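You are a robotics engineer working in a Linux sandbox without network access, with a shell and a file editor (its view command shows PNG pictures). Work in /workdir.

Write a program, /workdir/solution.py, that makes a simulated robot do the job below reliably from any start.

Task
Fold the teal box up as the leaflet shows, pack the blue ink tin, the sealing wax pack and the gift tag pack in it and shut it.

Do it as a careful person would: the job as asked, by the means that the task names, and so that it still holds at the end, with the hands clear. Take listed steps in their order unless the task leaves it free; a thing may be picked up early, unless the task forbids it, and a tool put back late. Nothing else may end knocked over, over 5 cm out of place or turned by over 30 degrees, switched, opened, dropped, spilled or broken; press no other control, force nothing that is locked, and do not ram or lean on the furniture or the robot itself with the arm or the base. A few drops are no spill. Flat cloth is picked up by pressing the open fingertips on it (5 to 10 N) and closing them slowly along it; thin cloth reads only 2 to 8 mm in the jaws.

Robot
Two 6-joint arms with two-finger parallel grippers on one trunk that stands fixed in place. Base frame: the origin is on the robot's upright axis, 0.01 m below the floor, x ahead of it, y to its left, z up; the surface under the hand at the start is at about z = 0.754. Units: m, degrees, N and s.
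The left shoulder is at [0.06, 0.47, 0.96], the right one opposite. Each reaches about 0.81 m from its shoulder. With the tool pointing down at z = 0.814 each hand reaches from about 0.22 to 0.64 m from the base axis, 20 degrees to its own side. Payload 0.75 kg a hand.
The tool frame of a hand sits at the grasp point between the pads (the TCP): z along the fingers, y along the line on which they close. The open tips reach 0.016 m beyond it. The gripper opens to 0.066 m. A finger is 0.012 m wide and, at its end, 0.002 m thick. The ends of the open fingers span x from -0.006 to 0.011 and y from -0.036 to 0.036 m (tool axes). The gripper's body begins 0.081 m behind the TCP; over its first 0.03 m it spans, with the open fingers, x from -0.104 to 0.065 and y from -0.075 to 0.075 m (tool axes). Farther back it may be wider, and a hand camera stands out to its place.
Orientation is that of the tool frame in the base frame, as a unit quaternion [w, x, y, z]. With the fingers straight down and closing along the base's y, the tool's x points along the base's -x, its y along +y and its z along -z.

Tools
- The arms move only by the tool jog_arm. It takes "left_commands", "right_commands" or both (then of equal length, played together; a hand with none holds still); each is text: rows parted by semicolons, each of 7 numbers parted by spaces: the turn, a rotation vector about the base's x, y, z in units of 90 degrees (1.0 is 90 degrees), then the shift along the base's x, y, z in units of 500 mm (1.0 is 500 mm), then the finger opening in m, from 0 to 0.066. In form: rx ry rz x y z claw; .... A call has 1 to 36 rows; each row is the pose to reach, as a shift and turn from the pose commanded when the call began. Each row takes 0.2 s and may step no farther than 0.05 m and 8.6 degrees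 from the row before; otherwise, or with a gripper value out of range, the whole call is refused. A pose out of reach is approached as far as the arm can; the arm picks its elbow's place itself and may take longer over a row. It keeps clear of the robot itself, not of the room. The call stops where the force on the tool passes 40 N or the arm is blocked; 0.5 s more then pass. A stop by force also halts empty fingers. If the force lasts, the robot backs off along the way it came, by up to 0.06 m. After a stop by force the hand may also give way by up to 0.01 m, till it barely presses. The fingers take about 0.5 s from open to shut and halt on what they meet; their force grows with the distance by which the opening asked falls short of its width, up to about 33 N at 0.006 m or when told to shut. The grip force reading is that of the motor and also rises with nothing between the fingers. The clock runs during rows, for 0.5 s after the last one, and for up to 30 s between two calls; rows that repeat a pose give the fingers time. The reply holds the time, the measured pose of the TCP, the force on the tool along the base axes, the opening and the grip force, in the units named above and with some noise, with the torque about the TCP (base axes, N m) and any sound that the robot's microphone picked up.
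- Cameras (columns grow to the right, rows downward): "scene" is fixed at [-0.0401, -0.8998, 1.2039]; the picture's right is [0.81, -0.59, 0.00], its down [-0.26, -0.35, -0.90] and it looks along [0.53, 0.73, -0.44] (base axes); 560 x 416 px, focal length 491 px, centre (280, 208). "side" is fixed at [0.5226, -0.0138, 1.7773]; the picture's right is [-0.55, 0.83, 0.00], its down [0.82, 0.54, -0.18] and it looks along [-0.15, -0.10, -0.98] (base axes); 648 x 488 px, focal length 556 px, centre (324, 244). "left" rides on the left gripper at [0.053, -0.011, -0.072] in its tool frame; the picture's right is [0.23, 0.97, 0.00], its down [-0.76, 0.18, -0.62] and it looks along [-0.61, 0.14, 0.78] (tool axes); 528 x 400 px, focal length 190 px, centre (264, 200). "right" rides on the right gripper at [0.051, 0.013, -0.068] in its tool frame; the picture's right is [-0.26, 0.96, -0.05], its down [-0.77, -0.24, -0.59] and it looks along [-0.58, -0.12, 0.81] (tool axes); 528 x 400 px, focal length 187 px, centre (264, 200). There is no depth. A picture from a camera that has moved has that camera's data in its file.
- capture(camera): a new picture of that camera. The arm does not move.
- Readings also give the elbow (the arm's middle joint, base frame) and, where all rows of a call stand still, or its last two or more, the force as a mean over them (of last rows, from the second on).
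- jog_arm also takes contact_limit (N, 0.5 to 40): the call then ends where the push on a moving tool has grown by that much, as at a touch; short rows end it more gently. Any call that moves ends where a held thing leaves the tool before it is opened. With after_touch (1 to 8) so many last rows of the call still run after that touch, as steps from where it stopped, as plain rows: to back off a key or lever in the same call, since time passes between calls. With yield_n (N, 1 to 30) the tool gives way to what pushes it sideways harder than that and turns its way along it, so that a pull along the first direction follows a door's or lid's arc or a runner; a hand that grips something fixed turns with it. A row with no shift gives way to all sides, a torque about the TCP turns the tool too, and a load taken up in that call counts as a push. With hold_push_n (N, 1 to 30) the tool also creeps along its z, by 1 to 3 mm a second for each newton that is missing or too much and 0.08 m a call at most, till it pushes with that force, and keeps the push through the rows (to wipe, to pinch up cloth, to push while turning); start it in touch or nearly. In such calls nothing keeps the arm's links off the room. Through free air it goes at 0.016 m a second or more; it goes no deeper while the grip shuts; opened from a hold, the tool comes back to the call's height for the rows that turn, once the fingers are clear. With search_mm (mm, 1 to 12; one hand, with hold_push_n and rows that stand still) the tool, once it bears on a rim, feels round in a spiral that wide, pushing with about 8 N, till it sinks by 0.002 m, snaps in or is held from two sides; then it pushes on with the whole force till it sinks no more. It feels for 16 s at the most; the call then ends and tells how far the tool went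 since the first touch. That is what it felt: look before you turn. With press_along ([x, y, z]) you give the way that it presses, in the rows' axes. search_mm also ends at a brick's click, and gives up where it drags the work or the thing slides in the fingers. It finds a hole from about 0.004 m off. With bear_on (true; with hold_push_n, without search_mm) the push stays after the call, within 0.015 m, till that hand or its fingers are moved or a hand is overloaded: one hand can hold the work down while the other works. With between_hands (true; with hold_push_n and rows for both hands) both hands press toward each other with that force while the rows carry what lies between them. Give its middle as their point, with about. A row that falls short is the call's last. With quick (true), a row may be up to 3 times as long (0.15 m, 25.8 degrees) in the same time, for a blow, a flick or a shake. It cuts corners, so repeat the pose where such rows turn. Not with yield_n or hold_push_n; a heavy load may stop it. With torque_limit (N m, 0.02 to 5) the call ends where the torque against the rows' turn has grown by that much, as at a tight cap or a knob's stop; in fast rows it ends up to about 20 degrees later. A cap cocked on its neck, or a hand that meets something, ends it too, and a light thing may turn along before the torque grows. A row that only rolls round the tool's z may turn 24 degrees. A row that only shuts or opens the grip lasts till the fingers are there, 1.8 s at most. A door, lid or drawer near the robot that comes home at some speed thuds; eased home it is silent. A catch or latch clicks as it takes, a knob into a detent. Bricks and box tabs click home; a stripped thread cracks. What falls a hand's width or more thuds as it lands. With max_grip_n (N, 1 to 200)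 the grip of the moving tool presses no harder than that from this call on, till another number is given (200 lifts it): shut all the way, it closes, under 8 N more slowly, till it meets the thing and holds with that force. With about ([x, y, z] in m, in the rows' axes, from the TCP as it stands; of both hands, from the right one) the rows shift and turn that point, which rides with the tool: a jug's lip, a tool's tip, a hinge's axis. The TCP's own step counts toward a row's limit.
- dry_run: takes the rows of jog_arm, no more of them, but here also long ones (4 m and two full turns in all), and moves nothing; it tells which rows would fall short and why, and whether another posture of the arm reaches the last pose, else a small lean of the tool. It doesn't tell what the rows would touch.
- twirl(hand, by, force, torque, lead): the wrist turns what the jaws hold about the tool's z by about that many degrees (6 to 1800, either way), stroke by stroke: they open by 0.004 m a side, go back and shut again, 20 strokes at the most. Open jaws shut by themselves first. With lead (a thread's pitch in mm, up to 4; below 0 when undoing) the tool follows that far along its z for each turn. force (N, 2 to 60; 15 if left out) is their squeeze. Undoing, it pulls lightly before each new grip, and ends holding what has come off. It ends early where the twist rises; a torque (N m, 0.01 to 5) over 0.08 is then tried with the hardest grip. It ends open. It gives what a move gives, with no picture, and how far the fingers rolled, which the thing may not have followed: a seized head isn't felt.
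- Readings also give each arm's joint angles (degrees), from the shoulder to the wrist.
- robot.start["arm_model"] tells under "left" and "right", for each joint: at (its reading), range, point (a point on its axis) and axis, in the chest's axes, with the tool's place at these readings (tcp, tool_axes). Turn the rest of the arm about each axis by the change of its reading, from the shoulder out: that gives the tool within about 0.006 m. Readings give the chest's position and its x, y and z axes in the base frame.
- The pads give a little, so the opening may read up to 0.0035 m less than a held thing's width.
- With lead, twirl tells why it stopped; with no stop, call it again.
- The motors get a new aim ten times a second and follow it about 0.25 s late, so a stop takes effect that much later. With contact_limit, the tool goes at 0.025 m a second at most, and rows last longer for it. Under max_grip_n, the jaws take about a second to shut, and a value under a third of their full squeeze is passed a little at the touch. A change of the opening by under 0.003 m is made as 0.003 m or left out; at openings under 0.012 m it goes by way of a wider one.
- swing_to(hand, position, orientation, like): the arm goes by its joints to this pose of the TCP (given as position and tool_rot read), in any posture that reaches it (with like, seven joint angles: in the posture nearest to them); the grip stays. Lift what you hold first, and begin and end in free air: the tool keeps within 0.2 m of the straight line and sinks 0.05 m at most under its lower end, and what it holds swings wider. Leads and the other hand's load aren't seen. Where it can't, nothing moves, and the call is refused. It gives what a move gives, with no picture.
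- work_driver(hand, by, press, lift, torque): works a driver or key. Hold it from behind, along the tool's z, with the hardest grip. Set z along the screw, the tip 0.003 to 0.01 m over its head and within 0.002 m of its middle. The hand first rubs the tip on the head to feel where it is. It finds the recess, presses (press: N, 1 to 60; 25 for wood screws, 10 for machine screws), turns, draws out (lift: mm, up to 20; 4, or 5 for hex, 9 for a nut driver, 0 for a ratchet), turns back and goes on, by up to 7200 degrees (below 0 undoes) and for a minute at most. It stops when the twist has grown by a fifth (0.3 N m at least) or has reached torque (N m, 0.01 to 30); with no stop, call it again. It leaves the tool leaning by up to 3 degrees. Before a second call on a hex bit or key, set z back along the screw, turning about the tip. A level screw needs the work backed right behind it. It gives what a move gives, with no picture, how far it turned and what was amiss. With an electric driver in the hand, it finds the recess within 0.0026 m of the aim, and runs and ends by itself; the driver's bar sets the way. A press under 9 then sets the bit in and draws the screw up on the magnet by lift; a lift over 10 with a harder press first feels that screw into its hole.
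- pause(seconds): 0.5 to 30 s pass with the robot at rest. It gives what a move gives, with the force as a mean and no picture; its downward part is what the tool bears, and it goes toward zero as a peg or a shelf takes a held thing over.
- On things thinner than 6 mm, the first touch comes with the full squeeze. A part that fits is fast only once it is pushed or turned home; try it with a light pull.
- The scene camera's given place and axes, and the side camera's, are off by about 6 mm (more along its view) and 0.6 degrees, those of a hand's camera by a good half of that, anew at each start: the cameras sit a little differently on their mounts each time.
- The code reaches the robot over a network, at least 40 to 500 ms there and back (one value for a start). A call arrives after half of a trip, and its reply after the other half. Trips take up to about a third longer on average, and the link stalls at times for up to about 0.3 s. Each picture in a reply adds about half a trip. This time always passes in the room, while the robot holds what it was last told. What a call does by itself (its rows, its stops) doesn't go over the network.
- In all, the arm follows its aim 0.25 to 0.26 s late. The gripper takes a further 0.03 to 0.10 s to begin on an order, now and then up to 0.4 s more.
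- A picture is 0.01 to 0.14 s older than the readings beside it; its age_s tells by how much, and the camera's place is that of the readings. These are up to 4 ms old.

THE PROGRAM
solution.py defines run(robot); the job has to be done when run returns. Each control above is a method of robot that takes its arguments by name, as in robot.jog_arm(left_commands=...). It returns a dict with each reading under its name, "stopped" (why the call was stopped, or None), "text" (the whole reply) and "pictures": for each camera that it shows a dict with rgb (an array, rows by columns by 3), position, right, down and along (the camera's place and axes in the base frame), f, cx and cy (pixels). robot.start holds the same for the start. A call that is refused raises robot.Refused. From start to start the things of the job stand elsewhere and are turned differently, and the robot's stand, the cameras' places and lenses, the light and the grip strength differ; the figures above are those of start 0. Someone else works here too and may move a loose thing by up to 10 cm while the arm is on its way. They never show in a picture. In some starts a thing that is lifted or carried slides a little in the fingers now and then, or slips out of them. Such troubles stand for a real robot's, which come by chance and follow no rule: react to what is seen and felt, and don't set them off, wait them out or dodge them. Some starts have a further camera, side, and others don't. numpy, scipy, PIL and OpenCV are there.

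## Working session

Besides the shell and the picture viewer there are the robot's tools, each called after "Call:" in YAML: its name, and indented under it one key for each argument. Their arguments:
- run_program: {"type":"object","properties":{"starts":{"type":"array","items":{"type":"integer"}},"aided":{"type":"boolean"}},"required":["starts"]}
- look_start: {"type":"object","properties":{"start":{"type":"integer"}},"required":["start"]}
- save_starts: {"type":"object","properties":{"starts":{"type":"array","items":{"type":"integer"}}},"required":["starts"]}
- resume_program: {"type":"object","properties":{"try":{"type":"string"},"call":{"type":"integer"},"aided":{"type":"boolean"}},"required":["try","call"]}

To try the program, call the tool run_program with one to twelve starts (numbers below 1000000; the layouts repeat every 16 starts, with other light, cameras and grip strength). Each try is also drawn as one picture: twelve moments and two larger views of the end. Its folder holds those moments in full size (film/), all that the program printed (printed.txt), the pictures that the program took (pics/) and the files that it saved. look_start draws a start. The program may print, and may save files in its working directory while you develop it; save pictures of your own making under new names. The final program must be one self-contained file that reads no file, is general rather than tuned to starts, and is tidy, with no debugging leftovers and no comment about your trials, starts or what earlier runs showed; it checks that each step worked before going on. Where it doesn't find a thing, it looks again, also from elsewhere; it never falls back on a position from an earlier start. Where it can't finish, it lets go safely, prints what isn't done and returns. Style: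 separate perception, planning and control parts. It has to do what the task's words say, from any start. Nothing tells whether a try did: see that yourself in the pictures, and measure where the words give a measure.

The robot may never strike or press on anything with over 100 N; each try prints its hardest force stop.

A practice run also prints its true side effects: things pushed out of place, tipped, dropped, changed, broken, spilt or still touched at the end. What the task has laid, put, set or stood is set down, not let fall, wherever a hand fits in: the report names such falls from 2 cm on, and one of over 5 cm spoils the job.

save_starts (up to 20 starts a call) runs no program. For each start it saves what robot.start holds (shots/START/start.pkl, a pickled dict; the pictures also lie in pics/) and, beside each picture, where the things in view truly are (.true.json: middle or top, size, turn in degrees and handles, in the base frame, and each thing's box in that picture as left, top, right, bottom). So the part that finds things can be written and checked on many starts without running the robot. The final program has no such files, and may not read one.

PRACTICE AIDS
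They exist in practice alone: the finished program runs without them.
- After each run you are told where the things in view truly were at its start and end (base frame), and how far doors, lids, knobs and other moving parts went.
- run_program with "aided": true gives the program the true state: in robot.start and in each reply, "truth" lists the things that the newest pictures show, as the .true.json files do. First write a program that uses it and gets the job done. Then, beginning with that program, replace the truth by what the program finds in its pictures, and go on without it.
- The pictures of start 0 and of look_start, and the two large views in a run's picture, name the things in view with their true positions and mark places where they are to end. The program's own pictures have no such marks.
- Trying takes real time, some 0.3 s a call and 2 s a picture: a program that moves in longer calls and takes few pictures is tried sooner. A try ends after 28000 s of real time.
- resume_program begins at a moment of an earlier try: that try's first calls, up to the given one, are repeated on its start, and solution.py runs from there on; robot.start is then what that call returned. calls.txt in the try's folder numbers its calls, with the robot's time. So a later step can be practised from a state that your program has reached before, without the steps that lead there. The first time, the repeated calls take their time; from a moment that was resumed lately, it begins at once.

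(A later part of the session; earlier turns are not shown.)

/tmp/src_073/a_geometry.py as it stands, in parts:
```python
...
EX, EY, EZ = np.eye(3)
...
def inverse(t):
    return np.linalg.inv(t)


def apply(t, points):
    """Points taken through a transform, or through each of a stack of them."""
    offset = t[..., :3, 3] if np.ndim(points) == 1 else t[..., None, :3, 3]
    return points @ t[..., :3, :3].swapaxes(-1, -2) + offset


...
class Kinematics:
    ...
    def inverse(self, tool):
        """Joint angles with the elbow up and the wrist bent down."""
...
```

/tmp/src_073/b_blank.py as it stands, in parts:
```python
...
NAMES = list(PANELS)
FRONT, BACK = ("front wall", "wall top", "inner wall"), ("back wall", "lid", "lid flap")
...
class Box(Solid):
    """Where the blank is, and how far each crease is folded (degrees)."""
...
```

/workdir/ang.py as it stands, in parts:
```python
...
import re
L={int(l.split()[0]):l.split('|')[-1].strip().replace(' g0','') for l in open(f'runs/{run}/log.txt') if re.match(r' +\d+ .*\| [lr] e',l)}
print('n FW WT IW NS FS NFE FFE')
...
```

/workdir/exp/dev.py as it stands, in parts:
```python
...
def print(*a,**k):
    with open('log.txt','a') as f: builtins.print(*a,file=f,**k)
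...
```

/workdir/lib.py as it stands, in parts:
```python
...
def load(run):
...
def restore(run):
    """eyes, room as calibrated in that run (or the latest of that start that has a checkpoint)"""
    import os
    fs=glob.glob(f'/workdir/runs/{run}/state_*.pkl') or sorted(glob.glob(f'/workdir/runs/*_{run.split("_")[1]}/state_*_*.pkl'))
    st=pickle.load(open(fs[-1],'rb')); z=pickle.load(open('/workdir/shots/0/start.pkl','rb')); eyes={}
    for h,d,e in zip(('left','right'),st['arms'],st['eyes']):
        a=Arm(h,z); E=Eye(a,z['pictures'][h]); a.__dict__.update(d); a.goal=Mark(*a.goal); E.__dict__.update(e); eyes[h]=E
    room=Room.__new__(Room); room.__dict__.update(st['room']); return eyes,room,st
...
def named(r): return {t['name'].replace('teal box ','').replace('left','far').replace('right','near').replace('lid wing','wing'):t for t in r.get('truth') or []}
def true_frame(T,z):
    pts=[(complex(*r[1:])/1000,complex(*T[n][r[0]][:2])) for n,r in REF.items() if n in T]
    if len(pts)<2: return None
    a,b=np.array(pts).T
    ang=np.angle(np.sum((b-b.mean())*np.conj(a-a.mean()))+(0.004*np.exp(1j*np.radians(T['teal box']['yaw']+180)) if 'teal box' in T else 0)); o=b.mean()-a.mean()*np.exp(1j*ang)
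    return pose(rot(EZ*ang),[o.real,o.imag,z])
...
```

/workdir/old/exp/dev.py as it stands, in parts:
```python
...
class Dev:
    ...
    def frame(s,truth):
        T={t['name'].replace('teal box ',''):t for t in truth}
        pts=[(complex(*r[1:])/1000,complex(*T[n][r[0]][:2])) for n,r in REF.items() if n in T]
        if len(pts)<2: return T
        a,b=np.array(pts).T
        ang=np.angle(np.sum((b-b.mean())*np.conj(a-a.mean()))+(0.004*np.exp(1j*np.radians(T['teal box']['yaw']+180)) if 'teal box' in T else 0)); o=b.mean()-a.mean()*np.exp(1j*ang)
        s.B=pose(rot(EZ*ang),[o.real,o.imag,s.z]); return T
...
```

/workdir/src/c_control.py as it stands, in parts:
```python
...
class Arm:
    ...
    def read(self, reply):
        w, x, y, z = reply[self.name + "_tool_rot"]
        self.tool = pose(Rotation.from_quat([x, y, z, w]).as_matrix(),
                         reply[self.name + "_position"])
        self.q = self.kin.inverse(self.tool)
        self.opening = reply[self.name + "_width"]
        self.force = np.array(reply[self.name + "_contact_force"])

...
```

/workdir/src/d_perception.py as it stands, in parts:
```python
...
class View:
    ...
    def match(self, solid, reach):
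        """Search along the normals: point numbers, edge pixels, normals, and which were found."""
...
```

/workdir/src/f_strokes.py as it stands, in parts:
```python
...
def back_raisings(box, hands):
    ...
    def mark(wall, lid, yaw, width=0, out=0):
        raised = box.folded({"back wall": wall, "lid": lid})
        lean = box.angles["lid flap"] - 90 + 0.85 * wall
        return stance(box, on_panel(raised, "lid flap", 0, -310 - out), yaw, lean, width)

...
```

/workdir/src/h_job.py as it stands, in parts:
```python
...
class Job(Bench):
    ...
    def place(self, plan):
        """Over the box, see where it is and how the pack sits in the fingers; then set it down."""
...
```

```bash
cd /workdir && W=150 ./seg 074 23 'pack' | head -80; W=150 ./seg 074 23 shut | head -50
```

```text
== pack the blue ink tin: 568 pack met 0.92 moved 0 0 -1 size [67. 41. 18.] err [-2. 0. 0.] 2
 [l37 25 -> 415 -100 -0] [r9 25] 571 glimpse 0.83 moved 0 -1 0 err 0 2 0.2
 572 BW=41 | box 0 -2 0 | r e -1 -1 -1 w2 g30 F 0 1 6
 573 | box -10 53 -1 | r e 1 -1 -1 w2 g30 F -4 -6 1
 574 | box -10 53 -1 | r e 0 0 0 w30 g0 F -1 0 -3
 579 met 0.76 moved 0 -4 0 err -1 -1 0.7
 [l37 24] 581 pack met 0.42 moved -2 1 -2 size [67. 41. 18.] err [-3. 1. 0.] -0
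 582 | box 1 1 -1 | l e 0 0 0 w53 g0 F -7 9 3
 584 | box 1 1 -1 | l e 1 -1 0 w47 g7 F -4 5 2
 585 | box 1 1 -1 | l e -1 2 -3 w47 g7 F 5 -7 -4
 587 pack met 0.37 moved 5 0 3 size [67. 41. 18.] err [ 4. -2. -0.] 3 tilt 12
 587 glimpse 0.91 moved -1 1 0 err -1 0 0.3
 589 | box 1 0 0 | l e -2 -1 1 w47 g7 F 1 -1 3
 590 | box 1 0 0 | l e -1 -1 1 w47 g7 F 5 -6 -1
 591 | box 1 0 0 | l e 0 -1 0 w47 g7 F 1 -1 -4
 596 pack met 0.91 moved 0 1 -1 size [69. 46. 18.] err [ 1. 0. -2.] 0 slot -2 -1 -1
MARK call 597 t 1271.2
== pack the sealing wax pack: 602 pack met 0.94 moved -2 3 -3 size [97. 28. 19.] err [-2. 1. 2.] 1
 [l66 17 -> 410 -80 -20] [r9 25] 605 glimpse 0.83 moved 1 1 0 err -1 1 0.0
 606 | box -1 0 0 | r e -1 0 0 w2 g31 F 1 1 6
 607 | box -4 22 -20 | r e 0 -1 0 w2 g30 F -4 -7 1
 608 | box -4 22 -20 | r e -1 0 -1 w30 g0 F 0 0 -4
 613 met 0.76 moved 0 -2 0 err -2 -1 0.2
 [l66 16] 615 pack met 0.88 moved 0 1 0 size [97. 28. 19.] err [-3. 3. 2.] 1
 616 | box 2 1 0 | l e 1 2 0 w40 g0 F 2 -1 2
 618 | box 2 1 0 | l e 1 2 -1 w29 g8 F -1 1 4
 619 | box 2 1 0 | l e 0 2 -1 w29 g7 F 1 0 -5
 622 pack met 0.74 moved 0 0 0 size [97. 28. 19.] err [-2. -0. 1.] 1 tilt 20
 622 glimpse 0.74 moved -1 3 0 err -2 2 0.2
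 624 | box 2 -2 0 | l e 1 0 3 w29 g8 F -10 8 4
 625 | box 2 -2 0 | l e 2 -1 3 w35 g0 F -1 1 2
 626 | box 2 -2 0 | l e 1 0 1 w35 g0 F -1 1 -4
 631 pack met 0.85 moved -2 1 -1 size [99. 28. 18.] err [ 1. -2. -1.] 0 slot 2 2 -1
MARK call 632 t 1345.4
== pack the gift tag pack: 637 pack met 0.94 moved -1 1 2 size [75. 42. 18.] err [ 2. -1. 1.] 0
 [l60 11 -> 385 -80 -5] [r9 25] 640 glimpse 0.86 moved 1 -1 -1 err -1 1 -0.3
 641 | box -1 -2 0 | r e -3 -1 -1 w2 g30 F 1 2 2
 642 | box -20 -13 14 | r e 1 -1 0 w2 g30 F 2 7 -3
 643 BW=40 | box -20 -13 14 | r e -1 0 0 w30 g0 F 1 0 -4
 648 met 0.52 moved 1 -4 0 err -1 -1 0.7
 652 met 0.57 moved 1 -5 0 err 0 -1 0.9
 [l18 11] 654 pack met 0.49 moved 0 -3 0 size [75. 42. 18.] err [ 2. -3. 1.] 1
 655 | box 0 1 -1 | l e 1 0 4 w54 g0 F -2 1 8
 657 | box 0 1 -1 | l e 2 1 4 w44 g8 F -1 0 7
 658 | box 0 1 -1 | l e 0 3 -1 w44 g8 F -2 1 -5
 661 pack met 0.59 moved 0 -1 7 size [75. 42. 18.] err [1. 1. 5.] 1
 661 glimpse 0.78 moved -2 2 0 err -3 1 0.7
 663 | box 3 -1 -1 | l e 0 -2 5 w44 g7 F 1 -1 6
 664 | box 3 -1 -1 | l e 0 -1 5 w50 g0 F -1 1 -0
 665 | box 3 -1 -1 | l e -1 -1 0 w50 g0 F 0 0 -5
 670 pack met 0.93 moved -2 0 4 size [77. 43. 18.] err [ 1. -0. 1.] 0 slot -1 -2 5
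MARK call 671 t 1428.5
== shut the lid: [r0 10] 673 glimpse 0.49 moved 3 -3 -1 err 0 -2 0.1
 676 | box 3 -1 -1 | l e 0 0 -1 w56 g0 F -6 5 2
 679 LF=46 lid=59 | box 3 -1 -1 | r e 1 1 3 w56 g0 F -5 -6 1
 681 | box 3 -1 -1 | l e 1 0 1 w56 g0 F 6 -3 -4
 684 LF=47 lid=64 | box 3 -1 -1 | l e -1 -1 2 w35 g0 F 1 -2 3
 686 BW=90 | box 3 -1 -1 | r e -1 1 1 w56 g0 F 1 2 3
 688 LF=51 | box 3 1 -1 | r e 2 -2 0 w56 g0 F -4 -5 2
 690 LF=75 lid=68 | box 5 2 -1 | l e 3 4 0 w35 g0 F -7 8 4
 692 LF=90 lid=73 | box 6 2 -1 | l e 9 8 0 w36 g0 F -6 10 3
 694 LF=96 BW=88 lid=75 | box 6 2 -1 | l e 8 4 12 w36 g0 F 0 6 11
 696 BW=86 LF=90 NBE=89 lid=78 | box -5 13 -5 | l e 0 -1 0 w35 g0 F 6 -5 -3
 698 | box -5 13 -5 | r e -1 0 1 w56 g0 F 5 2 -3
 703 met 0.89 moved -7 15 -4 err -2 2 0.8 BW 86/86 lid 79/78 LF 92/90
 [r6 25 -> 400 -100 -5] [r9 20] 705 glimpse 0.75 moved 2 2 0 err 0 3 0.4
 ! 706 stopped in row 5 (right hand): the force on the tool passed its limit at 45 N 
 715 met 0.59 moved 5 13 -1 err 0 3 0.3
 [r6 25 -> 400 -100 -5] [r9 20] 717 glimpse 0.77 moved 0 0 0 err -1 3 0.7
 ! 718 stopped in row 5 (right hand): the force on the tool passed its limit at 44 N 
 727 met 0.65 moved 3 11 -1 err 0 2 0.2
 [r6 25 -> 400 -100 -5] [r9 20] 729 glimpse 0.74 moved -1 0 0 err -1 2 0.1
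 ! 730 stopped in row 5 (right hand): the force on the tool passed its limit at 43 N 
 739 met 0.78 moved 1 11 -1 err -1 2 0.3
 [l2 25] 742 glimpse 0.77 moved -1 -1 0 err -2 1 0.2
 745 nwing=93 fwing=94 | box 5 -5 0 | l e 7 -9 36 w30 g0 F -3 2 37
 747 | box 2 -2 0 | l e -1 -1 0 w31 g0 F 0 1 -4
 752 met 0.91 moved 0 0 0 err -1 2 0.4 BW 85/86 lid 79/78 LF 92/90
 [r6 25 -> 400 -100 -5] [r9 19] 754 glimpse 0.75 moved 1 1 0 err 0 3 0.4
 ! 755 stopped in row 5 (right hand): the force on the tool passed its limit at 44 N 
 764 met 0.65 moved 1 12 -2 err -1 2 0.3
 [r6 25 -> 400 -100 -5] [r9 19] 766 glimpse 0.68 moved 0 1 0 err -1 3 0.6
 ! 767 stopped in row 5 (right hand): the force on the tool passed its limit at 49 N 
 776 met 0.66 moved 2 10 -1 err -1 2 0.3
 [r6 25 -> 405 -100 -10] [r9 19] 778 glimpse 0.74 moved 1 1 0 err -1 3 0.3
 ! 779 stopped in row 5 (right hand): the force on the tool passed its limit at 45 N 
 788 met 0.62 moved 1 9 -1 err -1 2 0.2
 [l0 25] 791 glimpse 0.70 moved 0 0 0 err -1 2 0.5
 ! 792 stopped in row 10 (left hand): the force on the tool passed its limit at 44 N 
 801 met 0.78 moved 5 -5 0 err -2 2 0.1 BW 86/86 lid 79/78 LF 92/90
 [r4 25 -> 405 -100 -5] [r9 21] 803 glimpse 0.86 moved 1 0 0 err -1 2 0.1
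 ! 804 stopped in row 6 (right hand): the force on the tool passed its limit at 44 N 
 813 met 0.81 moved 2 9 -1 err -1 1 0.1
 [r4 25 -> 405 -100 -5] [r9 21] 815 glimpse 0.90 moved 0 1 0 err -1 2 0.1
 817 | box 5 11 -2 | r e 10 15 46 w0 g0 F 0 -5 32
 819 | box 9 -64 6 | r e -7 37 45 w0 g0 F 0 17 28
 821 | box 20 -81 6 | r e 0 2 1 w30 g0 F 1 2 -4
 825 met 0.70 moved 2 15 -4 err -1 2 0.5
 [l1 25] 828 glimpse 0.70 moved 1 -1 0 err 0 1 0.8
 831 | box 1 -2 0 | l e 6 -12 36 w31 g0 F -1 0 33
 833 | box -4 3 0 | l e -3 -3 0 w31 g0 F 1 -1 -4
 838 met 0.92 moved -5 5 1 err -1 2 0.5 BW 86/86 lid 78/78 LF 92/90
```

```bash
cd /workdir && cat cap.py; ls runs/074_start23/pics | sed -n '1,400p' | tr '\n' ' ' | cut -c1-100; ./py cap.py 3 1 074_start23:690,692,694,696,701,703
```

```text
"""cap.py COLS SCALE RUN:call,call ... -> tmp/m.png"""
from lib import *
ims=[]
for a in sys.argv[3:]:
    run,ns=a.split(':'); L=[l for l in load(run) if l[1]=='capture']
    for n in ns.split(','):
        l=min(L,key=lambda l:abs(l[0]-int(n))); im=getpic(l[3])['rgb']; k=float(sys.argv[2]); im=cv2.resize((255*(im/255.)**.6).astype('u1'),(int(528*k),int(400*k)),interpolation=cv2.INTER_AREA); cv2.putText(im,str(l[0]),(3,14),0,.5,(255,255,0)); ims.append(im)
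sheet(ims,int(sys.argv[1]))
000_left.json 000_left.png 000_right.json 000_right.png 000_scene.json 000_scene.png 000_side.json 0
```

View /workdir/tmp/m.png

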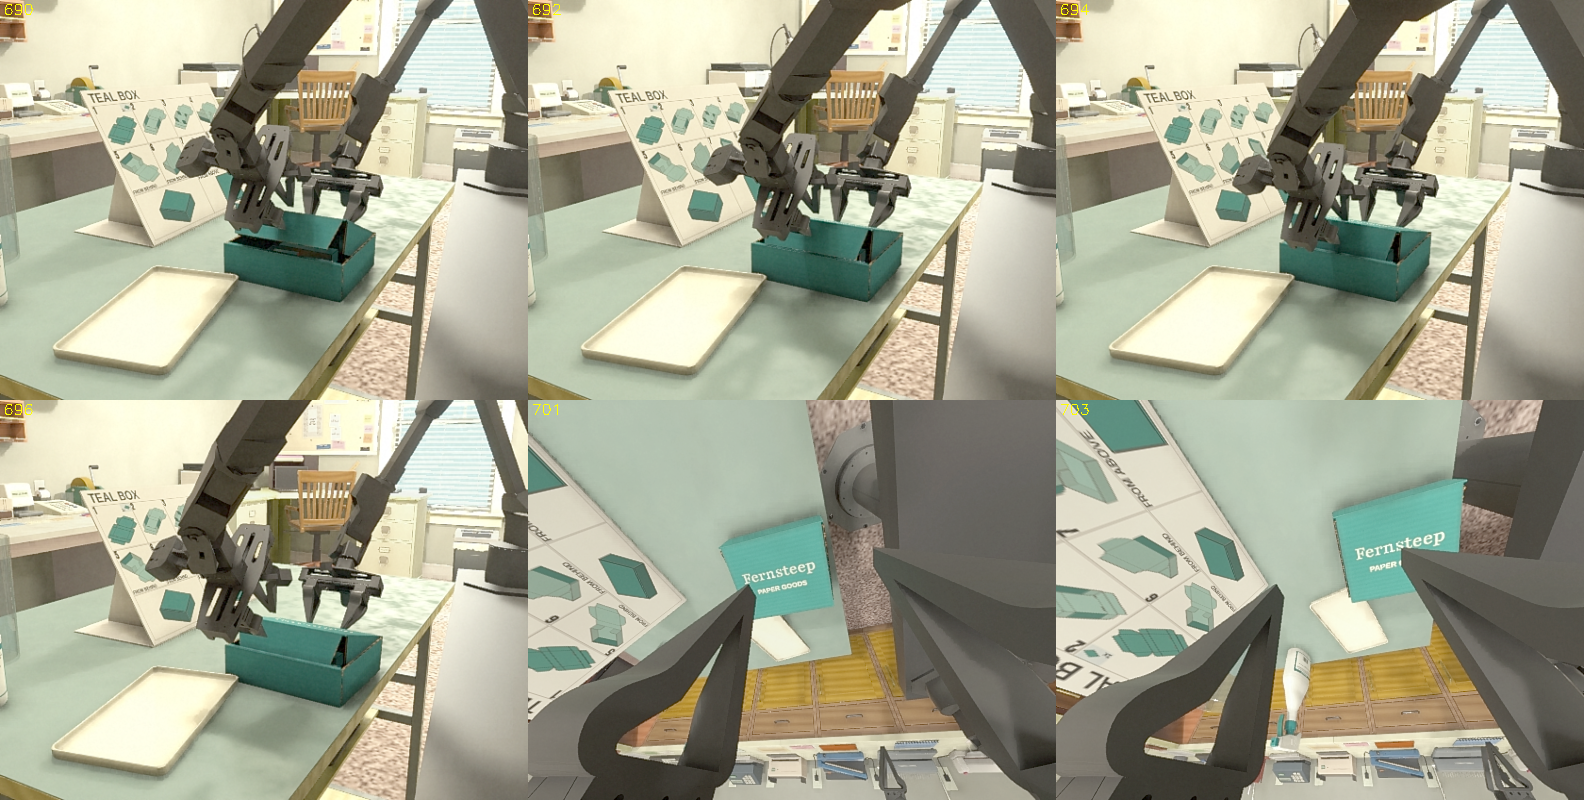

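```bash
cd /workdir && sed -n 1,60p lib.py; cat > tk2.py <<'E'
"""tuck summary per attempt: true BW/lid/LF and hand error after each move"""
import sys,glob,re
for pre in sys.argv[1:]:
  for d in sorted(glob.glob(f'runs/{pre}*'),key=lambda d:int(d.split('start')[1])):
    t=open(d+'/log.txt').read()
    if '== shut' not in t: continue
    cur={}
    head,s=t.split('== shut')
    for k,v in re.findall(r' (BW|lid|LF)=(-?\d+)',head): cur[k]=v
    rows=[]
    for l in s.split('\n'):
        if 'glimpse' in l: rows=[]
        for k,v in re.findall(r' (BW|lid|LF)=(-?\d+)',l): cur[k]=v
        m=re.search(r'box (\S+) (\S+) \S+ .*\| ([lr]) e (\S+) (\S+) (\S+)',l)
        if m: rows.append('%s/%s/%s b%d e%d,%d'%(cur.get('BW'),cur.get('lid'),cur.get('LF'),int(m[2]),int(m[5]),int(m[6])))
        if ' met ' in l and len(rows)>=10: print(d[5:].replace('start',''),' | '.join(rows[i] for i in (3,6,7,8)),'|',rows[9].split()[0]); rows=[]
E
python3 tk2.py 06 07
```

```text
import pickle,glob,sys,json
from PIL import Image
for f in sorted(glob.glob('/workdir/src/*.py')): exec(compile(open(f).read(),f,'exec'))
np.set_printoptions(precision=2,suppress=True,linewidth=200)
def load(run):
    out=[]
    with open(f'/workdir/runs/{run}/log.pkl','rb') as f:
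        while True:
            try: out.append(pickle.load(f))
            except Exception: break
    files=sorted([f for f in glob.glob(f'/workdir/runs/{run}/pics/*.png')],key=lambda f:int(f.split('/')[-1].split('_')[0]))
    caps=[o for o in out if o[1]=='capture']
    for o,f in zip(caps,files[len(files)-len(caps):]):
        for p in o[3]['pictures'].values(): p['file']=f
    return out
def meas(r,h):
    q=r[h+'_tool_rot']; return pose(Rotation.from_quat(q[1:]+q[:1]).as_matrix(), r[h+'_position'])
def getpic(r):
    p=dict(list(r['pictures'].values())[0]); p['rgb']=np.array(Image.open(p['file']).convert('RGB')); return p
def trueframe(i):
    T={}
    for f in glob.glob(f'/workdir/shots/{i}/pics/*.true.json'):
        for t in json.load(open(f))['things']: T[t['name'].replace('teal box ','')]=t
    ref={'back wall':((0,-108.3),(0,-81.6)),'front wall':((0,108.1),(0,81.6)),'inner wall':((0,167.5),(0,141.3)),'left side':((120.5,0),(94,0)),'right side':((-120.5,0),(-94,0)),'wall top':((0,138),(0,134.5)),
    'left back ear':((120.5,-107.5),(121.3,-78.3)),'right back ear':((-120.5,-107.5),(-121.3,-78.3)),'left front ear':((120.5,107.5),(121.3,78.3)),'right front ear':((-120.5,107.5),(-121.3,78.3))}
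    A=[];B=[]
    for n,(c,p) in ref.items():
        if n in T: A+=[c,p];B+=[T[n]['centre'],T[n]['pivot']]
    A=np.array(A)/1000;B=np.array(B);a=A[:,0]+1j*A[:,1];b=B[:,0]+1j*B[:,1]
    ang=np.angle(np.sum((b-b.mean())*np.conj(a-a.mean()))); o=b.mean()-a.mean()*np.exp(1j*ang)
    z=(sum(T['teal box']['foot_top_z'])+T['teal box']['centre'][2])/3-0.0015
    return pose(rot(EZ*ang),[o.real,o.imag,z]),T
def survey(run):
    i=int(run.split('start')[1]); L=load(run); st=L[0][3] if 'rgb' in L[0][3]['pictures']['left'] else pickle.load(open(f'/workdir/shots/{i}/start.pkl','rb'))
    eyes=[Eye(Arm(h,st),st['pictures'][h]) for h in ('left','right')]
    views=[e.view(getpic(l[3])) for e in eyes for l in [l for l in L if l[1]=='capture' and l[2]['camera']==e.arm.name][:10]]
    rough=spot_box([View(st['pictures'][c]) for c in ('scene','left','right')],Box(shift(.745*EZ)))
    box,met=calibrate(eyes,views,rough); return eyes,views,box,met

def lastrun(start): return sorted(glob.glob(f'/workdir/runs/*_start{start}'))[-1].split('/')[-1]
def restore(run):
    """eyes, room as calibrated in that run (or the latest of that start that has a checkpoint)"""
    import os
    fs=glob.glob(f'/workdir/runs/{run}/state_*.pkl') or sorted(glob.glob(f'/workdir/runs/*_{run.split("_")[1]}/state_*_*.pkl'))
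    st=pickle.load(open(fs[-1],'rb')); z=pickle.load(open('/workdir/shots/0/start.pkl','rb')); eyes={}
    for h,d,e in zip(('left','right'),st['arms'],st['eyes']):
        a=Arm(h,z); E=Eye(a,z['pictures'][h]); a.__dict__.update(d); a.goal=Mark(*a.goal); E.__dict__.update(e); eyes[h]=E
    room=Room.__new__(Room); room.__dict__.update(st['room']); return eyes,room,st
REF={'teal box':('centre',0,0),'back wall':('pivot',0,-81.6),'front wall':('pivot',0,81.6),'far side':('pivot',94,0),'near side':('pivot',-94,0),'inside':('top',0,-1.8)}
def named(r): return {t['name'].replace('teal box ','').replace('left','far').replace('right','near').replace('lid wing','wing'):t for t in r.get('truth') or []}
def true_frame(T,z):
    pts=[(complex(*r[1:])/1000,complex(*T[n][r[0]][:2])) for n,r in REF.items() if n in T]
    if len(pts)<2: return None
    a,b=np.array(pts).T
    ang=np.angle(np.sum((b-b.mean())*np.conj(a-a.mean()))+(0.004*np.exp(1j*np.radians(T['teal box']['yaw']+180)) if 'teal box' in T else 0)); o=b.mean()-a.mean()*np.exp(1j*ang)
    return pose(rot(EZ*ang),[o.real,o.imag,z])
def looks(run,only=None):
    """every track() call of a run: call number, views, prior box, unsure, result, true box"""
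    eyes,room,st=restore(run); caps=[]; ang={}; w={'left':OPEN,'right':OPEN}; B=None
    for n,name,kw,r,note in load(run):
068_0 40/60/46 b-1 e-1,2 | 90/64/76 b0 e0,1 | 89/71/101 b0 e2,-1 | 89/81/98 b0 e2,0 | 87/82/93
068_1 26/64/48 b-2 e0,1 | 90/66/84 b2 e-1,1 | 90/68/108 b2 e1,0 | 90/79/106 b2 e2,-1 | 88/81/94
068_5 39/57/51 b-3 e-1,2 | 89/64/74 b-1 e1,1 | 86/74/67 b-15 e4,-1 | 87/84/54 b-19 e7,-4 | 68/47/54
068_5 84/68/44 b-2 e0,2 | 86/73/67 b2 e1,0 | 86/77/84 b-4 e3,0 | 86/77/91 b-6 e-1,11 | 65/46/91
068_5 84/68/51 b-2 e-1,2 | 86/71/81 b3 e1,0 | 86/71/104 b3 e2,0 | 86/81/104 b2 e3,0 | 86/81/93
062_7 48/34/48 b-1 e1,-1 | 90/58/48 b-1 e-2,0 | 90/58/48 b-1 e-1,-1 | 90/66/48 b1 e0,2 | 90/70/55
063_7 90/69/51 b-2 e-1,2 | 90/69/54 b-1 e-1,1 | 90/72/72 b0 e0,2 | 86/79/76 b-7 e2,5 | 86/79/78
063_7 49/56/85 b-1 e0,1 | 36/20/91 b24 e-4,1 | 34/20/91 b17 e2,13 | 29/20/91 b7 e10,15 | 23/20/91
064_7 90/62/53 b-2 e-1,2 | 90/62/54 b-1 e-2,2 | 90/64/82 b-1 e0,2 | 52/33/82 b34 e0,1 | 54/33/82
065_7 90/63/51 b-1 e-1,2 | 90/67/80 b1 e1,0 | 89/69/102 b1 e2,-1 | 89/80/99 b1 e2,-1 | 87/82/93
067_7 90/63/48 b-2 e-1,3 | 90/65/81 b0 e1,0 | 90/68/98 b0 e3,-1 | 90/79/97 b0 e3,0 | 87/82/93
073_2 90/56/59 b2 e0,1 | 85/67/73 b4 e0,2 | 85/73/76 b-12 e4,0 | 85/79/76 b-18 e1,9 | 66/44/76
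073_2 85/68/51 b4 e-1,1 | 86/70/80 b6 e0,1 | 86/76/97 b6 e2,-1 | 86/83/97 b5 e2,-1 | 86/83/93
073_4 36/56/56 b0 e-1,2 | 88/64/74 b1 e0,3 | 85/73/67 b-15 e3,2 | 87/83/59 b-19 e6,-3 | 67/47/59
073_4 50/68/49 b2 e-1,1 | 85/72/79 b5 e1,-1 | 86/76/96 b3 e3,-2 | 86/82/96 b2 e2,-2 | 86/82/93
073_6 40/62/50 b-6 e0,1 | 90/66/79 b-4 e2,0 | 90/70/99 b-4 e3,-2 | 90/79/99 b-4 e3,1 | 87/82/93
073_9 41/63/46 b-3 e-1,2 | 90/67/76 b-1 e1,0 | 87/76/88 b-1 e4,-1 | 87/82/93 b-1 e2,1 | 87/82/93
073_13 90/61/55 b-2 e-1,2 | 90/65/84 b2 e0,-1 | 90/68/104 b2 e2,-1 | 90/79/106 b2 e1,0 | 89/79/95
074_19 -0/41/33 b0 e0,1 | -0/23/33 b0 e0,1 | -0/23/33 b0 e1,0 | -0/23/33 b0 e0,0 | -0/22/33
074_21 41/59/48 b-2 e-1,1 | 90/64/78 b2 e1,0 | 90/67/103 b1 e3,1 | 90/80/103 b1 e3,-1 | 89/80/96
074_21 84/66/56 b-2 e-1,2 | 86/69/89 b4 e0,1 | 86/72/104 b4 e2,0 | 86/81/103 b4 e3,1 | 86/81/93
074_23 40/64/47 b-1 e-1,2 | 90/68/75 b2 e4,0 | 90/73/90 b2 e8,0 | 88/75/96 b2 e4,12 | 86/78/90
074_24 36/64/44 b-3 e-1,1 | 90/68/67 b1 e6,1 | 90/71/85 b1 e11,-1 | 86/78/79 b1 e8,20 | 69/46/79
074_24 85/69/44 b-1 e0,0 | 89/70/64 b3 e7,2 | 87/75/83 b4 e12,0 | 87/78/81 b3 e13,15 | 76/48/45
074_24 49/72/48 b-2 e0,0 | 86/75/65 b4 e9,0 | 86/78/79 b4 e14,-1 | 86/78/79 b3 e11,22 | 65/47/79
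074_24 50/69/45 b1 e-1,0 | 85/74/64 b5 e7,1 | 85/76/84 b5 e13,0 | 86/77/87 b4 e12,13 | 70/47/87
074_24 84/69/47 b2 e-1,0 | 86/72/65 b5 e7,3 | 86/75/84 b5 e13,0 | 86/77/84 b4 e14,13 | 66/47/84
074_24 84/69/47 b2 e-1,1 | 85/73/70 b7 e7,1 | 85/77/83 b6 e13,0 | 85/77/80 b5 e16,16 | 77/49/47
074_26 39/60/46 b0 e0,1 | 90/65/76 b5 e2,-1 | 90/69/97 b4 e7,-1 | 90/80/97 b4 e6,1 | 87/82/93
074_27 41/60/43 b-1 e-1,2 | 90/66/72 b3 e2,0 | 90/69/101 b3 e4,-2 | 90/80/104 b3 e2,-1 | 89/80/96
074_29 90/62/53 b0 e-1,1 | 90/66/83 b4 e1,0 | 90/68/103 b4 e3,0 | 90/78/105 b4 e2,-1 | 88/78/95
074_29 84/66/59 b2 e-2,1 | 84/70/72 b2 e4,3 | 86/76/65 b-8 e10,-2 | 86/86/54 b-11 e13,-6 | 68/52/59
074_29 84/66/59 b2 e-1,1 | 84/70/71 b1 e4,3 | 86/76/71 b-9 e11,0 | 86/84/60 b-11 e15,-4 | 67/52/60
074_29 84/66/60 b2 e-1,2 | 84/70/70 b2 e5,2 | 86/75/70 b-8 e13,0 | 86/85/59 b-11 e16,-4 | 68/53/59
074_29 84/66/59 b3 e-1,1 | 84/71/71 b3 e5,2 | 86/76/94 b3 e5,0 | 86/82/98 b3 e4,-1 | 86/82/93
074_31 32/63/49 b-4 e-1,1 | 90/67/77 b-1 e3,0 | 90/73/92 b-1 e7,-1 | 89/80/96 b-1 e5,-1 | 87/83/93
```

```bash
cd /workdir && sed -n 60,100p lib.py; cat fq.py; cat > tk3.py <<'E'
"""tuck: lower tip on flap (along,off), upper tip over lid (off), right tips y vs back wall, forces"""
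from lib import *
for a in sys.argv[1:]:
    run=a.split(',')[0].replace('_','_start'); eyes,room,st=restore(run); ang={}; L=load(run)
    txt=open(f'runs/{run}/log.txt').read().split('== shut')[1]; ns=[]; rows=[]
    for l in txt.split('\n'):
        if 'glimpse' in l: rows=[]
        m=re.match(r'\s+(\d+) .*\| [lr] e',l)
        if m: rows.append(int(m[1]))
        if ' met ' in l and len(rows)>=10: ns.append([rows[i] for i in (3,5,6,7,8)]); rows=[]
    ns=ns[int(a.split(',')[1])] if ',' in a else ns[0]; print(a)
    for n,name,kw,r,note in L:
        T=named(r)
        for k,t in T.items():
            if 'now' in t and k in NAMES: ang[k]=t['now']
        if n in ns and r:
            B=Box(true_frame(T,room.z),ang); s=''
            for h in ('left','right'):
                A=eyes[h].arm; A.read(r); tips=[apply(A.tip,sg*EY*(A.opening/2+.001)) for sg in (1,-1)]; tips.sort(key=lambda p:p[2])
                F=B.frame[:3,:3].T@A.force
                if h=='left':
                    lo=apply(inverse(B.place['lid flap']),tips[0])*1000; up=apply(inverse(B.place['lid']),tips[1])*1000
                    s+=' lower x%.0f r%.0f off%.0f upper %.0f off%.0f F%s'%(lo[0],-lo[1]-288.2,-lo[2],-up[1]-288.2,-up[2],F.round())
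                else: s+=' | right y,z %s F%s'%([(apply(inverse(B.frame),p)[1:]*1000).round().tolist() for p in tips],F.round())
            print('  ',n,'%.0f/%.0f/%.0f'%tuple(ang[k] for k in BACK),'tilt',T['teal box'].get('tilt',0),s)
E
./py tk3.py 074_23 074_24 074_29,1 073_4 073_13 074_27
```

```text
    for n,name,kw,r,note in load(run):
        for h in w: w[h]=r.get(h+'_width',w[h])
        T=named(r); ang.update({k:t['now'] for k,t in T.items() if k in PANELS}); F=true_frame(T,room.z); B=B if F is None else F
        if name=='capture': caps.append((kw['camera'],r,dict(w)))
        if name=='track' and (only is None or n in only):
            views=[]
            for c,r,ww in [c for c in caps if c[0] in w][-note[0]:]: eyes[c].arm.opening=ww[c]; views.append(eyes[c].view(getpic(r)))
            yield n,views,Box(*note[1:3]),note[3],Box(*note[4:6]),Box(note[4] if B is None else B,ang)
def overlay(v,*solids,k=1):
    im=cv2.resize((255*((v.rgb-4).clip(0,255)/255)**.8).astype('u1'),None,fx=k,fy=k); im[cv2.resize(np.uint8(v.hidden),None,fx=k,fy=k)>0,2]=90
    for s,c in zip(solids,((255,0,0),(255,255,0),(255,0,255))):
        for p in v.outline(s)[1]: cv2.circle(im,tuple(np.int32((p+.5)*k*8-4)),8,c,-1,shift=3)
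    return im
def sheet(ims,cols):
    ims=list(ims)
    while len(ims)%cols: ims.append(ims[0]*0)
    Image.fromarray(np.vstack([np.hstack(ims[i:i+cols]) for i in range(0,len(ims),cols)])).save('/workdir/tmp/m.png')
def state(run,k):
    import types
    run=run if '_' in str(run) else lastrun(run)
    sts=[pickle.load(open(f,'rb')) for f in sorted(glob.glob(f'/workdir/runs/*_{run.split("_")[1]}/state_*_*.pkl')) if f.split('/')[-2]<=run]
    st=[s for s in sts if s['k']==k][-1]; z=pickle.load(open('/workdir/shots/0/start.pkl','rb'))
    J=Job(types.SimpleNamespace(start=z))
    for a,d,e in zip(J.hands.arms,st['arms'],st['eyes']): a.__dict__.update(d); a.goal=Mark(*a.goal); J.eyes[a].__dict__.update(e)
    J.box=Box(*st['box']); J.room=Room.__new__(Room); J.room.__dict__.update(st['room']); J.packs={n:p and Pack(n,*p) for n,p in st['packs'].items()}
    J.room.first_seen={n:Pack(n,*p) for n,p in st['room']['first_seen'].items()}; J.room.note([p for p in J.packs.values() if p])
    return J
def why(plan,room,m=np.eye(4)):
    l,arm,mk=plan.tightest(room,m); i=[k for k,mv in enumerate(plan.script) if mk in mv.marks][0]; mk=mk.moved(m); q=arm.loaded_joints(mk); pts=HAND_CORNERS.at(mk)
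    c=dict(trunk=(HAND_CORNERS.at(Mark(arm.kin.forward(q)@TIP,mk.width))[...,::2]-TRUNK).max(-1).min(),sh=np.linalg.norm((pts-arm.kin.shoulder)[:,:2],axis=1).min()-.12,room=room.clearance(pts).min(),reach=REACH-np.linalg.norm(wrist_offset(arm,mk.tip)),joint=.004*(np.minimum(q-arm.kin.low,arm.kin.high-q).min()-2),wrist=.002*(q[4]-STRAIGHT_WRIST))
    return '%.0f %s move %d %s (hands %.0f)'%(l*1000,arm.name[0],i,min(c,key=c.get),plan.limit*1000)
"""fingertips in a crease's true frame: fq RUN a b panel"""
from lib import *
run=sys.argv[1]; a,b=int(sys.argv[2]),int(sys.argv[3]); name=sys.argv[4]; eyes,room,st=restore(run); ang={}; B=None
np.set_printoptions(precision=1,suppress=True)
for n,nm,kw,r,note in load(run):
    T=named(r); ang.update({k:t['now'] for k,t in T.items() if k in PANELS}); F=true_frame(T,room.z); B=B if F is None else F
    if nm=='track': E=note[4]
    if a<=n<=b and nm in('jog_arm','swing_to','pause'):
        h=kw.get('hand') or ('left' if 'left_commands' in kw else 'right'); arm=eyes[h].arm; arm.read(r); C=Box(E).crease(name); Tt=inverse(C)@arm.tip; y=Tt[:3,1]*np.sign(Tt[0,1])
        print(n,nm[:3],h[0],'rows',len(kw.get(h+'_commands','').split(';')),'inner',(Tt[:3,3]-y*arm.opening/2)*1000,'tilt %.0f w%.0f g%.0f'%(np.degrees(np.arcsin(y[2])),arm.opening*1000,r[h+'_grasp_force']),'F',(C[:3,:3].T@arm.force).round(),'ang %.0f'%ang[name],'box',((inverse(E)@B)[:2,3]*1000).round(),'z %.1f'%((T['teal box']['centre'][2]-room.z)*1000) if 'teal box' in T else '',T.get('teal box',{}).get('tilt',''),r['stopped'] or '')
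074_23Traceback (most recent call last):
  File "/workdir/tk3.py", line 19, in <module>
    A=eyes[h].arm; A.read(r); tips=[apply(A.tip,sg*EY*(A.opening/2+.001)) for sg in (1,-1)]; tips.sort(key=lambda p:p[2])
                   ~~~~~~^^^
  File "/workdir/src/c_control.py", line 82, in read
    w, x, y, z = reply[self.name + "_tool_rot"]
                 ~~~~~^^^^^^^^^^^^^^^^^^^^^^^^^
KeyError: 'left_tool_rot'
```

```bash
cd /workdir && sed -i 's/if n in ns and r:/if n+1 in ns and r:/' tk3.py && ./py tk3.py 074_23 074_24 074_29,1 073_4 073_13 074_27 | sed -e 's/\.0//g' -e 's/  */ /g'
```

```text
074_23
 683 40/64/46 tilt 0 lower x-5 r112 off-146 upper 0 off-157 F[ 1. -2. 3.] | right y,z [[68, 131], [69, 131]] F[-4. -6. -0.]
 687 90/63/51 tilt 0 lower x-4 r27 off2 upper 17 off17 F[ 2. -1. 4.] | right y,z [[-85, 42], [-84, 42]] F[-4. -5. 2.]
 689 90/68/75 tilt 0 lower x-3 r27 off1 upper -5 off7 F[-7. 8. 4.] | right y,z [[-84, 42], [-84, 42]] F[-1. -4. 2.]
 691 90/73/90 tilt 0 lower x1 r22 off1 upper -15 off10 F[-6. 10. 3.] | right y,z [[-85, 42], [-84, 42]] F[-1. -5. 2.]
 693 88/75/96 tilt 0 lower x1 r31 off0 upper -19 off1 F[-1. 6. 11.] | right y,z [[-86, 42], [-86, 42]] F[-1. -6. 2.]
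074_24
 680 90/64/44 tilt 0 lower x0 r29 off1 upper 20 off17 F[ 2. -1. 2.] | right y,z [[-111, 77], [-111, 78]] F[1. 2. 3.]
 684 90/68/67 tilt 0 lower x2 r28 off-0 upper -3 off7 F[-8. 5. 3.] | right y,z [[-85, 40], [-85, 41]] F[-3. -7. 2.]
 686 90/71/85 tilt 0 lower x2 r28 off0 upper -12 off4 F[-8. 7. 3.] | right y,z [[-85, 40], [-85, 40]] F[-2. -7. 2.]
 688 86/78/79 tilt 0 lower x3 r24 off-0 upper -11 off8 F[-2. 8. 19.] | right y,z [[-87, 37], [-87, 38]] F[ -1. -10. 2.]
 690 69/46/79 tilt 0 lower x-1 r185 off-50 upper 1 off-158 F[ 9. -2. -3.] | right y,z [[-101, 39], [-101, 39]] F[-1. -4. 1.]
074_29,1
 726 84/66/59 tilt 0 lower x-5 r36 off-0 upper 20 off5 F[ 0. -2. 2.] | right y,z [[26, 120], [25, 120]] F[-5. -5. 0.]
 730 84/65/69 tilt 0 lower x-5 r36 off-0 upper 15 off2 F[ 0. -2. 2.] | right y,z [[-92, 42], [-91, 42]] F[-5. -5. 2.]
 732 85/70/72 tilt 0 lower x-4 r34 off-1 upper -2 off-0 F[-4. 15. 7.] | right y,z [[-91, 41], [-91, 41]] F[-4. -9. 2.]
 734 86/76/65 tilt 0 lower x-5 r33 off-0 upper -1 off0 F[-6. 21. 10.] | right y,z [[-90, 38], [-89, 38]] F[ -1. -14. 2.]
 736 87/86/54 tilt 0 lower x-6 r33 off0 upper -1 off-0 F[-0. 12. 6.] | right y,z [[-89, 38], [-88, 38]] F[ -1. -15. 2.]
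073_4
 648 36/56/56 tilt 0 lower x-3 r139 off-160 upper -21 off-187 F[ 0. -2. 4.] | right y,z [[69, 136], [69, 136]] F[-6. -4. 0.]
 652 90/56/57 tilt 0 lower x-3 r39 off-0 upper 25 off3 F[ 0. -1. 3.] | right y,z [[-86, 42], [-86, 42]] F[-8. -2. 2.]
 654 88/64/74 tilt 0 lower x-4 r41 off-1 upper 1 off-5 F[-3. 10. 5.] | right y,z [[-88, 42], [-88, 42]] F[-8. -4. 2.]
 656 85/73/67 tilt 0 lower x-5 r40 off-1 upper 2 off-5 F[-3. 16. 6.] | right y,z [[-89, 40], [-89, 40]] F[-4. -8. 1.]
 658 87/83/60 tilt 0 lower x-5 r40 off1 upper 2 off-5 F[1. 6. 4.] | right y,z [[-88, 40], [-89, 40]] F[-6. -9. 1.]
073_13
 694 90/61/56 tilt 0 lower x-3 r33 off0 upper 19 off9 F[-1. -1. 4.] | right y,z [[-113, 77], [-113, 77]] F[1. 1. 2.]
 698 90/65/84 tilt 0 lower x-2 r33 off-1 upper -9 off1 F[-2. 7. 5.] | right y,z [[-86, 42], [-86, 42]] F[-4. -4. 1.]
 700 90/68/103 tilt 0 lower x-0 r33 off-0 upper -21 off0 F[-1. 9. 4.] | right y,z [[-86, 41], [-86, 42]] F[-5. -4. 3.]
 702 90/79/106 tilt 0 lower x-0 r29 off-0 upper -27 off1 F[1. 1. 1.] | right y,z [[-87, 41], [-86, 42]] F[-5. -3. 2.]
 704 89/80/95 tilt 0 lower x-4 r-7 off77 upper 58 off29 F[ 1. -5. -3.] | right y,z [[-87, 42], [-87, 42]] F[-5. -2. 2.]
074_27
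 805 41/60/43 tilt 0 lower x-3 r107 off-158 upper 0 off-165 F[ 1. -1. 3.] | right y,z [[69, 135], [69, 135]] F[-2. -5. 0.]
 809 90/60/45 tilt 0 lower x-3 r30 off1 upper 23 off15 F[ 0. -1. 3.] | right y,z [[-85, 42], [-85, 42]] F[-3. -4. 3.]
 811 90/66/71 tilt 0 lower x-3 r29 off-1 upper -3 off5 F[-4. 7. 4.] | right y,z [[-85, 42], [-85, 42]] F[-3. -5. 3.]
 813 90/69/101 tilt 0 lower x1 r32 off-1 upper -20 off1 F[-2. 9. 4.] | right y,z [[-86, 41], [-86, 42]] F[-3. -5. 2.]
 815 90/80/104 tilt 0 lower x0 r29 off-0 upper -27 off1 F[1. 1. 4.] | right y,z [[-86, 41], [-86, 42]] F[-2. -5. 3.]
```

```bash
cd /workdir && cat jq.py | head -20; ./py jq.py 074_24 678 690 2>&1 | tail -8; ./py jq.py 074_start24 678 690; ./py jq.py 074_start27 805 816;  ./py jq.py 074_start23 683 694
```

```text
from lib import *
run=sys.argv[1] if '_' in sys.argv[1] else lastrun(sys.argv[1]); a,b=int(sys.argv[2]),int(sys.argv[3])
np.set_printoptions(precision=1,suppress=True,linewidth=200)
for n,name,kw,r,note in load(run):
    if a<=n<=b and name in('jog_arm','swing_to'):
        h=kw.get('hand') or ('left' if 'left_commands' in kw else 'right')
        print(n,name[:3],h[0],np.array(r[h+'_joint angles'])[[0,1,3,4,5,6]],np.array(r[h+'_position'])*1000,np.array(r[h+'_contact_force']),'w%.0f'%(r[h+'_width']*1000),r['t'], len(kw.get(h+'_commands','').split(';')), np.array([float(v) for v in kw.get(h+'_commands','0 0 0 0 0 0 0').split(';')[-1].split()])[:6]*[90,90,90,500,500,500])
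        if len(sys.argv)>4: print(r['text'].split('\n')[0][:600])
Traceback (most recent call last):
  File "/workdir/jq.py", line 4, in <module>
    for n,name,kw,r,note in load(run):
                            ~~~~^^^^^
  File "/workdir/lib.py", line 7, in load
    with open(f'/workdir/runs/{run}/log.pkl','rb') as f:
         ~~~~^^^^^^^^^^^^^^^^^^^^^^^^^^^^^^^^^^^^^
FileNotFoundError: [Errno 2] No such file or directory: '/workdir/runs/074_24/log.pkl'
678 jog l [ 32.4  42.1  80.3  69.8  64.8 -22.5] [422.6  39.  883.9] [ 1.  -1.2  2.7] w35 1447.7 12 [  0.5   0.8  -0.1 -16.1 -47.5 -38.9]
680 jog r [ 36.5  17.4 132.4 106.7  25.   40.4] [ 341.  -161.3  825.1] [1.9 1.6 2.7] w58 1452.6 20 [  11.7   -1.8    1.6  -65.8 -181.1  -67.6]
682 jog r [ 39.3  26.9 126.2 115.2  25.   34.1] [ 351.1 -132.8  788.2] [-3.6 -5.5  1.6] w58 1455.3 9 [  0.5  -0.3   0.3  12.   38.6 -29.2]
684 jog l [36.4 42.  75.8 52.2 59.  -7.6] [424.3  33.2 862. ] [-5.9  7.8  2.7] w35 1457.7 7 [ 13.7  -5.7  -0.3  -4.4 -18.4 -16.1]
686 jog l [37.1 43.8 74.9 52.6 57.6 -7.7] [424.9  26.6 849.3] [-5.6  9.7  2.6] w35 1459.2 3 [  0.1   0.3   0.3  -3.3 -10.  -11.2]
688 jog l [ 36.5  44.7  75.1  55.5  56.9 -10.4] [429.   24.9 845.7] [ 1.   8.1 19. ] w34 1460.9 4 [  0.6   0.5   0.3   1.4   8.6 -30.3]
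690 jog l [ 29.   38.1  81.8  52.   63.2 -14.4] [442.4  97.  870. ] [ 7.4 -4.9 -2.9] w35 1464.3 12 [-0.5 -1.5 -0.3 26.2 75.8 58.2]
805 jog l [ 54.7  26.3 109.4 109.7  31.2 -42.2] [292.7 -26.9 889.5] [ 1.1 -1.   3. ] w35 1862.8 12 [  1.1   0.3  -0.2   0.8 -47.1 -36. ]
807 jog r [ 19.7  11.5 145.8  87.2  40.8  34.1] [ 286.1 -250.8  823.2] [1.2 1.2 2.9] w56 1868.2 20 [  11.3   -0.    -0.3   -2.8 -194.   -70.8]
809 jog r [ 26.7  20.6 142.8 101.1  38.4  25.2] [ 286.5 -219.6  789.1] [-2.9 -3.9  2.8] w56 1871.2 9 [ -0.1  -0.1   0.    2.5  37.2 -32. ]
811 jog l [ 57.7  29.4 100.3  67.3  23.7   0.3] [291.5 -35.6 860.4] [-4.   7.4  3.9] w35 1874.2 8 [ 14.   -0.3  -0.4  -2.  -18.2 -20.9]
813 jog l [58.3 33.  97.6 69.3 22.4 -0.9] [296.4 -46.9 843.7] [-1.9  9.2  3.8] w35 1876.0 3 [  0.1   0.4   0.3   0.1 -13.4 -15. ]
815 jog l [ 58.2  36.   98.1  78.3  21.5 -11.3] [296.2 -46.  819. ] [0.8 1.3 3.8] w35 1878.6 4 [  1.    0.2   0.3   2.4   9.8 -31.5]
683 jog l [ 40.2  35.   92.9  82.4  44.5 -24. ] [396.9   3.6 884.7] [ 0.7 -2.4  2.8] w35 1459.2 12 [  0.8   0.6  -0.3  -5.3 -49.6 -38. ]
685 jog r [ 21.4  19.  127.2  78.3  40.4  47.8] [ 371.  -211.8  833.8] [1.1 1.5 2.7] w56 1464.4 20 [  12.7   -0.6    0.1  -19.4 -189.4  -65. ]
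687 jog r [ 26.   26.6 123.5  86.9  37.2  41.8] [ 376.4 -181.2  800.1] [-4.4 -4.8  2.2] w56 1467.1 9 [  0.3  -0.4  -0.    6.4  39.1 -29.8]
689 jog l [43.9 37.1 84.7 55.8 40.3  1.7] [400.5  -5.3 863.6] [-5.8  8.7  3.5] w35 1469.4 7 [ 13.5  -2.4  -0.1  -0.5 -20.5 -12.8]
691 jog l [44.2 39.3 83.1 56.  38.9  2.2] [405.5 -11.  851.6] [-5.  10.9  2.9] w36 1470.9 3 [  0.    0.5   0.5  -1.  -10.1 -11.6]
693 jog l [44.  40.8 83.7 60.3 38.2 -3.2] [404.8 -12.3 838.7] [ 0.2  6.3 11.3] w36 1472.7 4 [  0.9   0.3   0.1   1.3  10.  -31.8]
```

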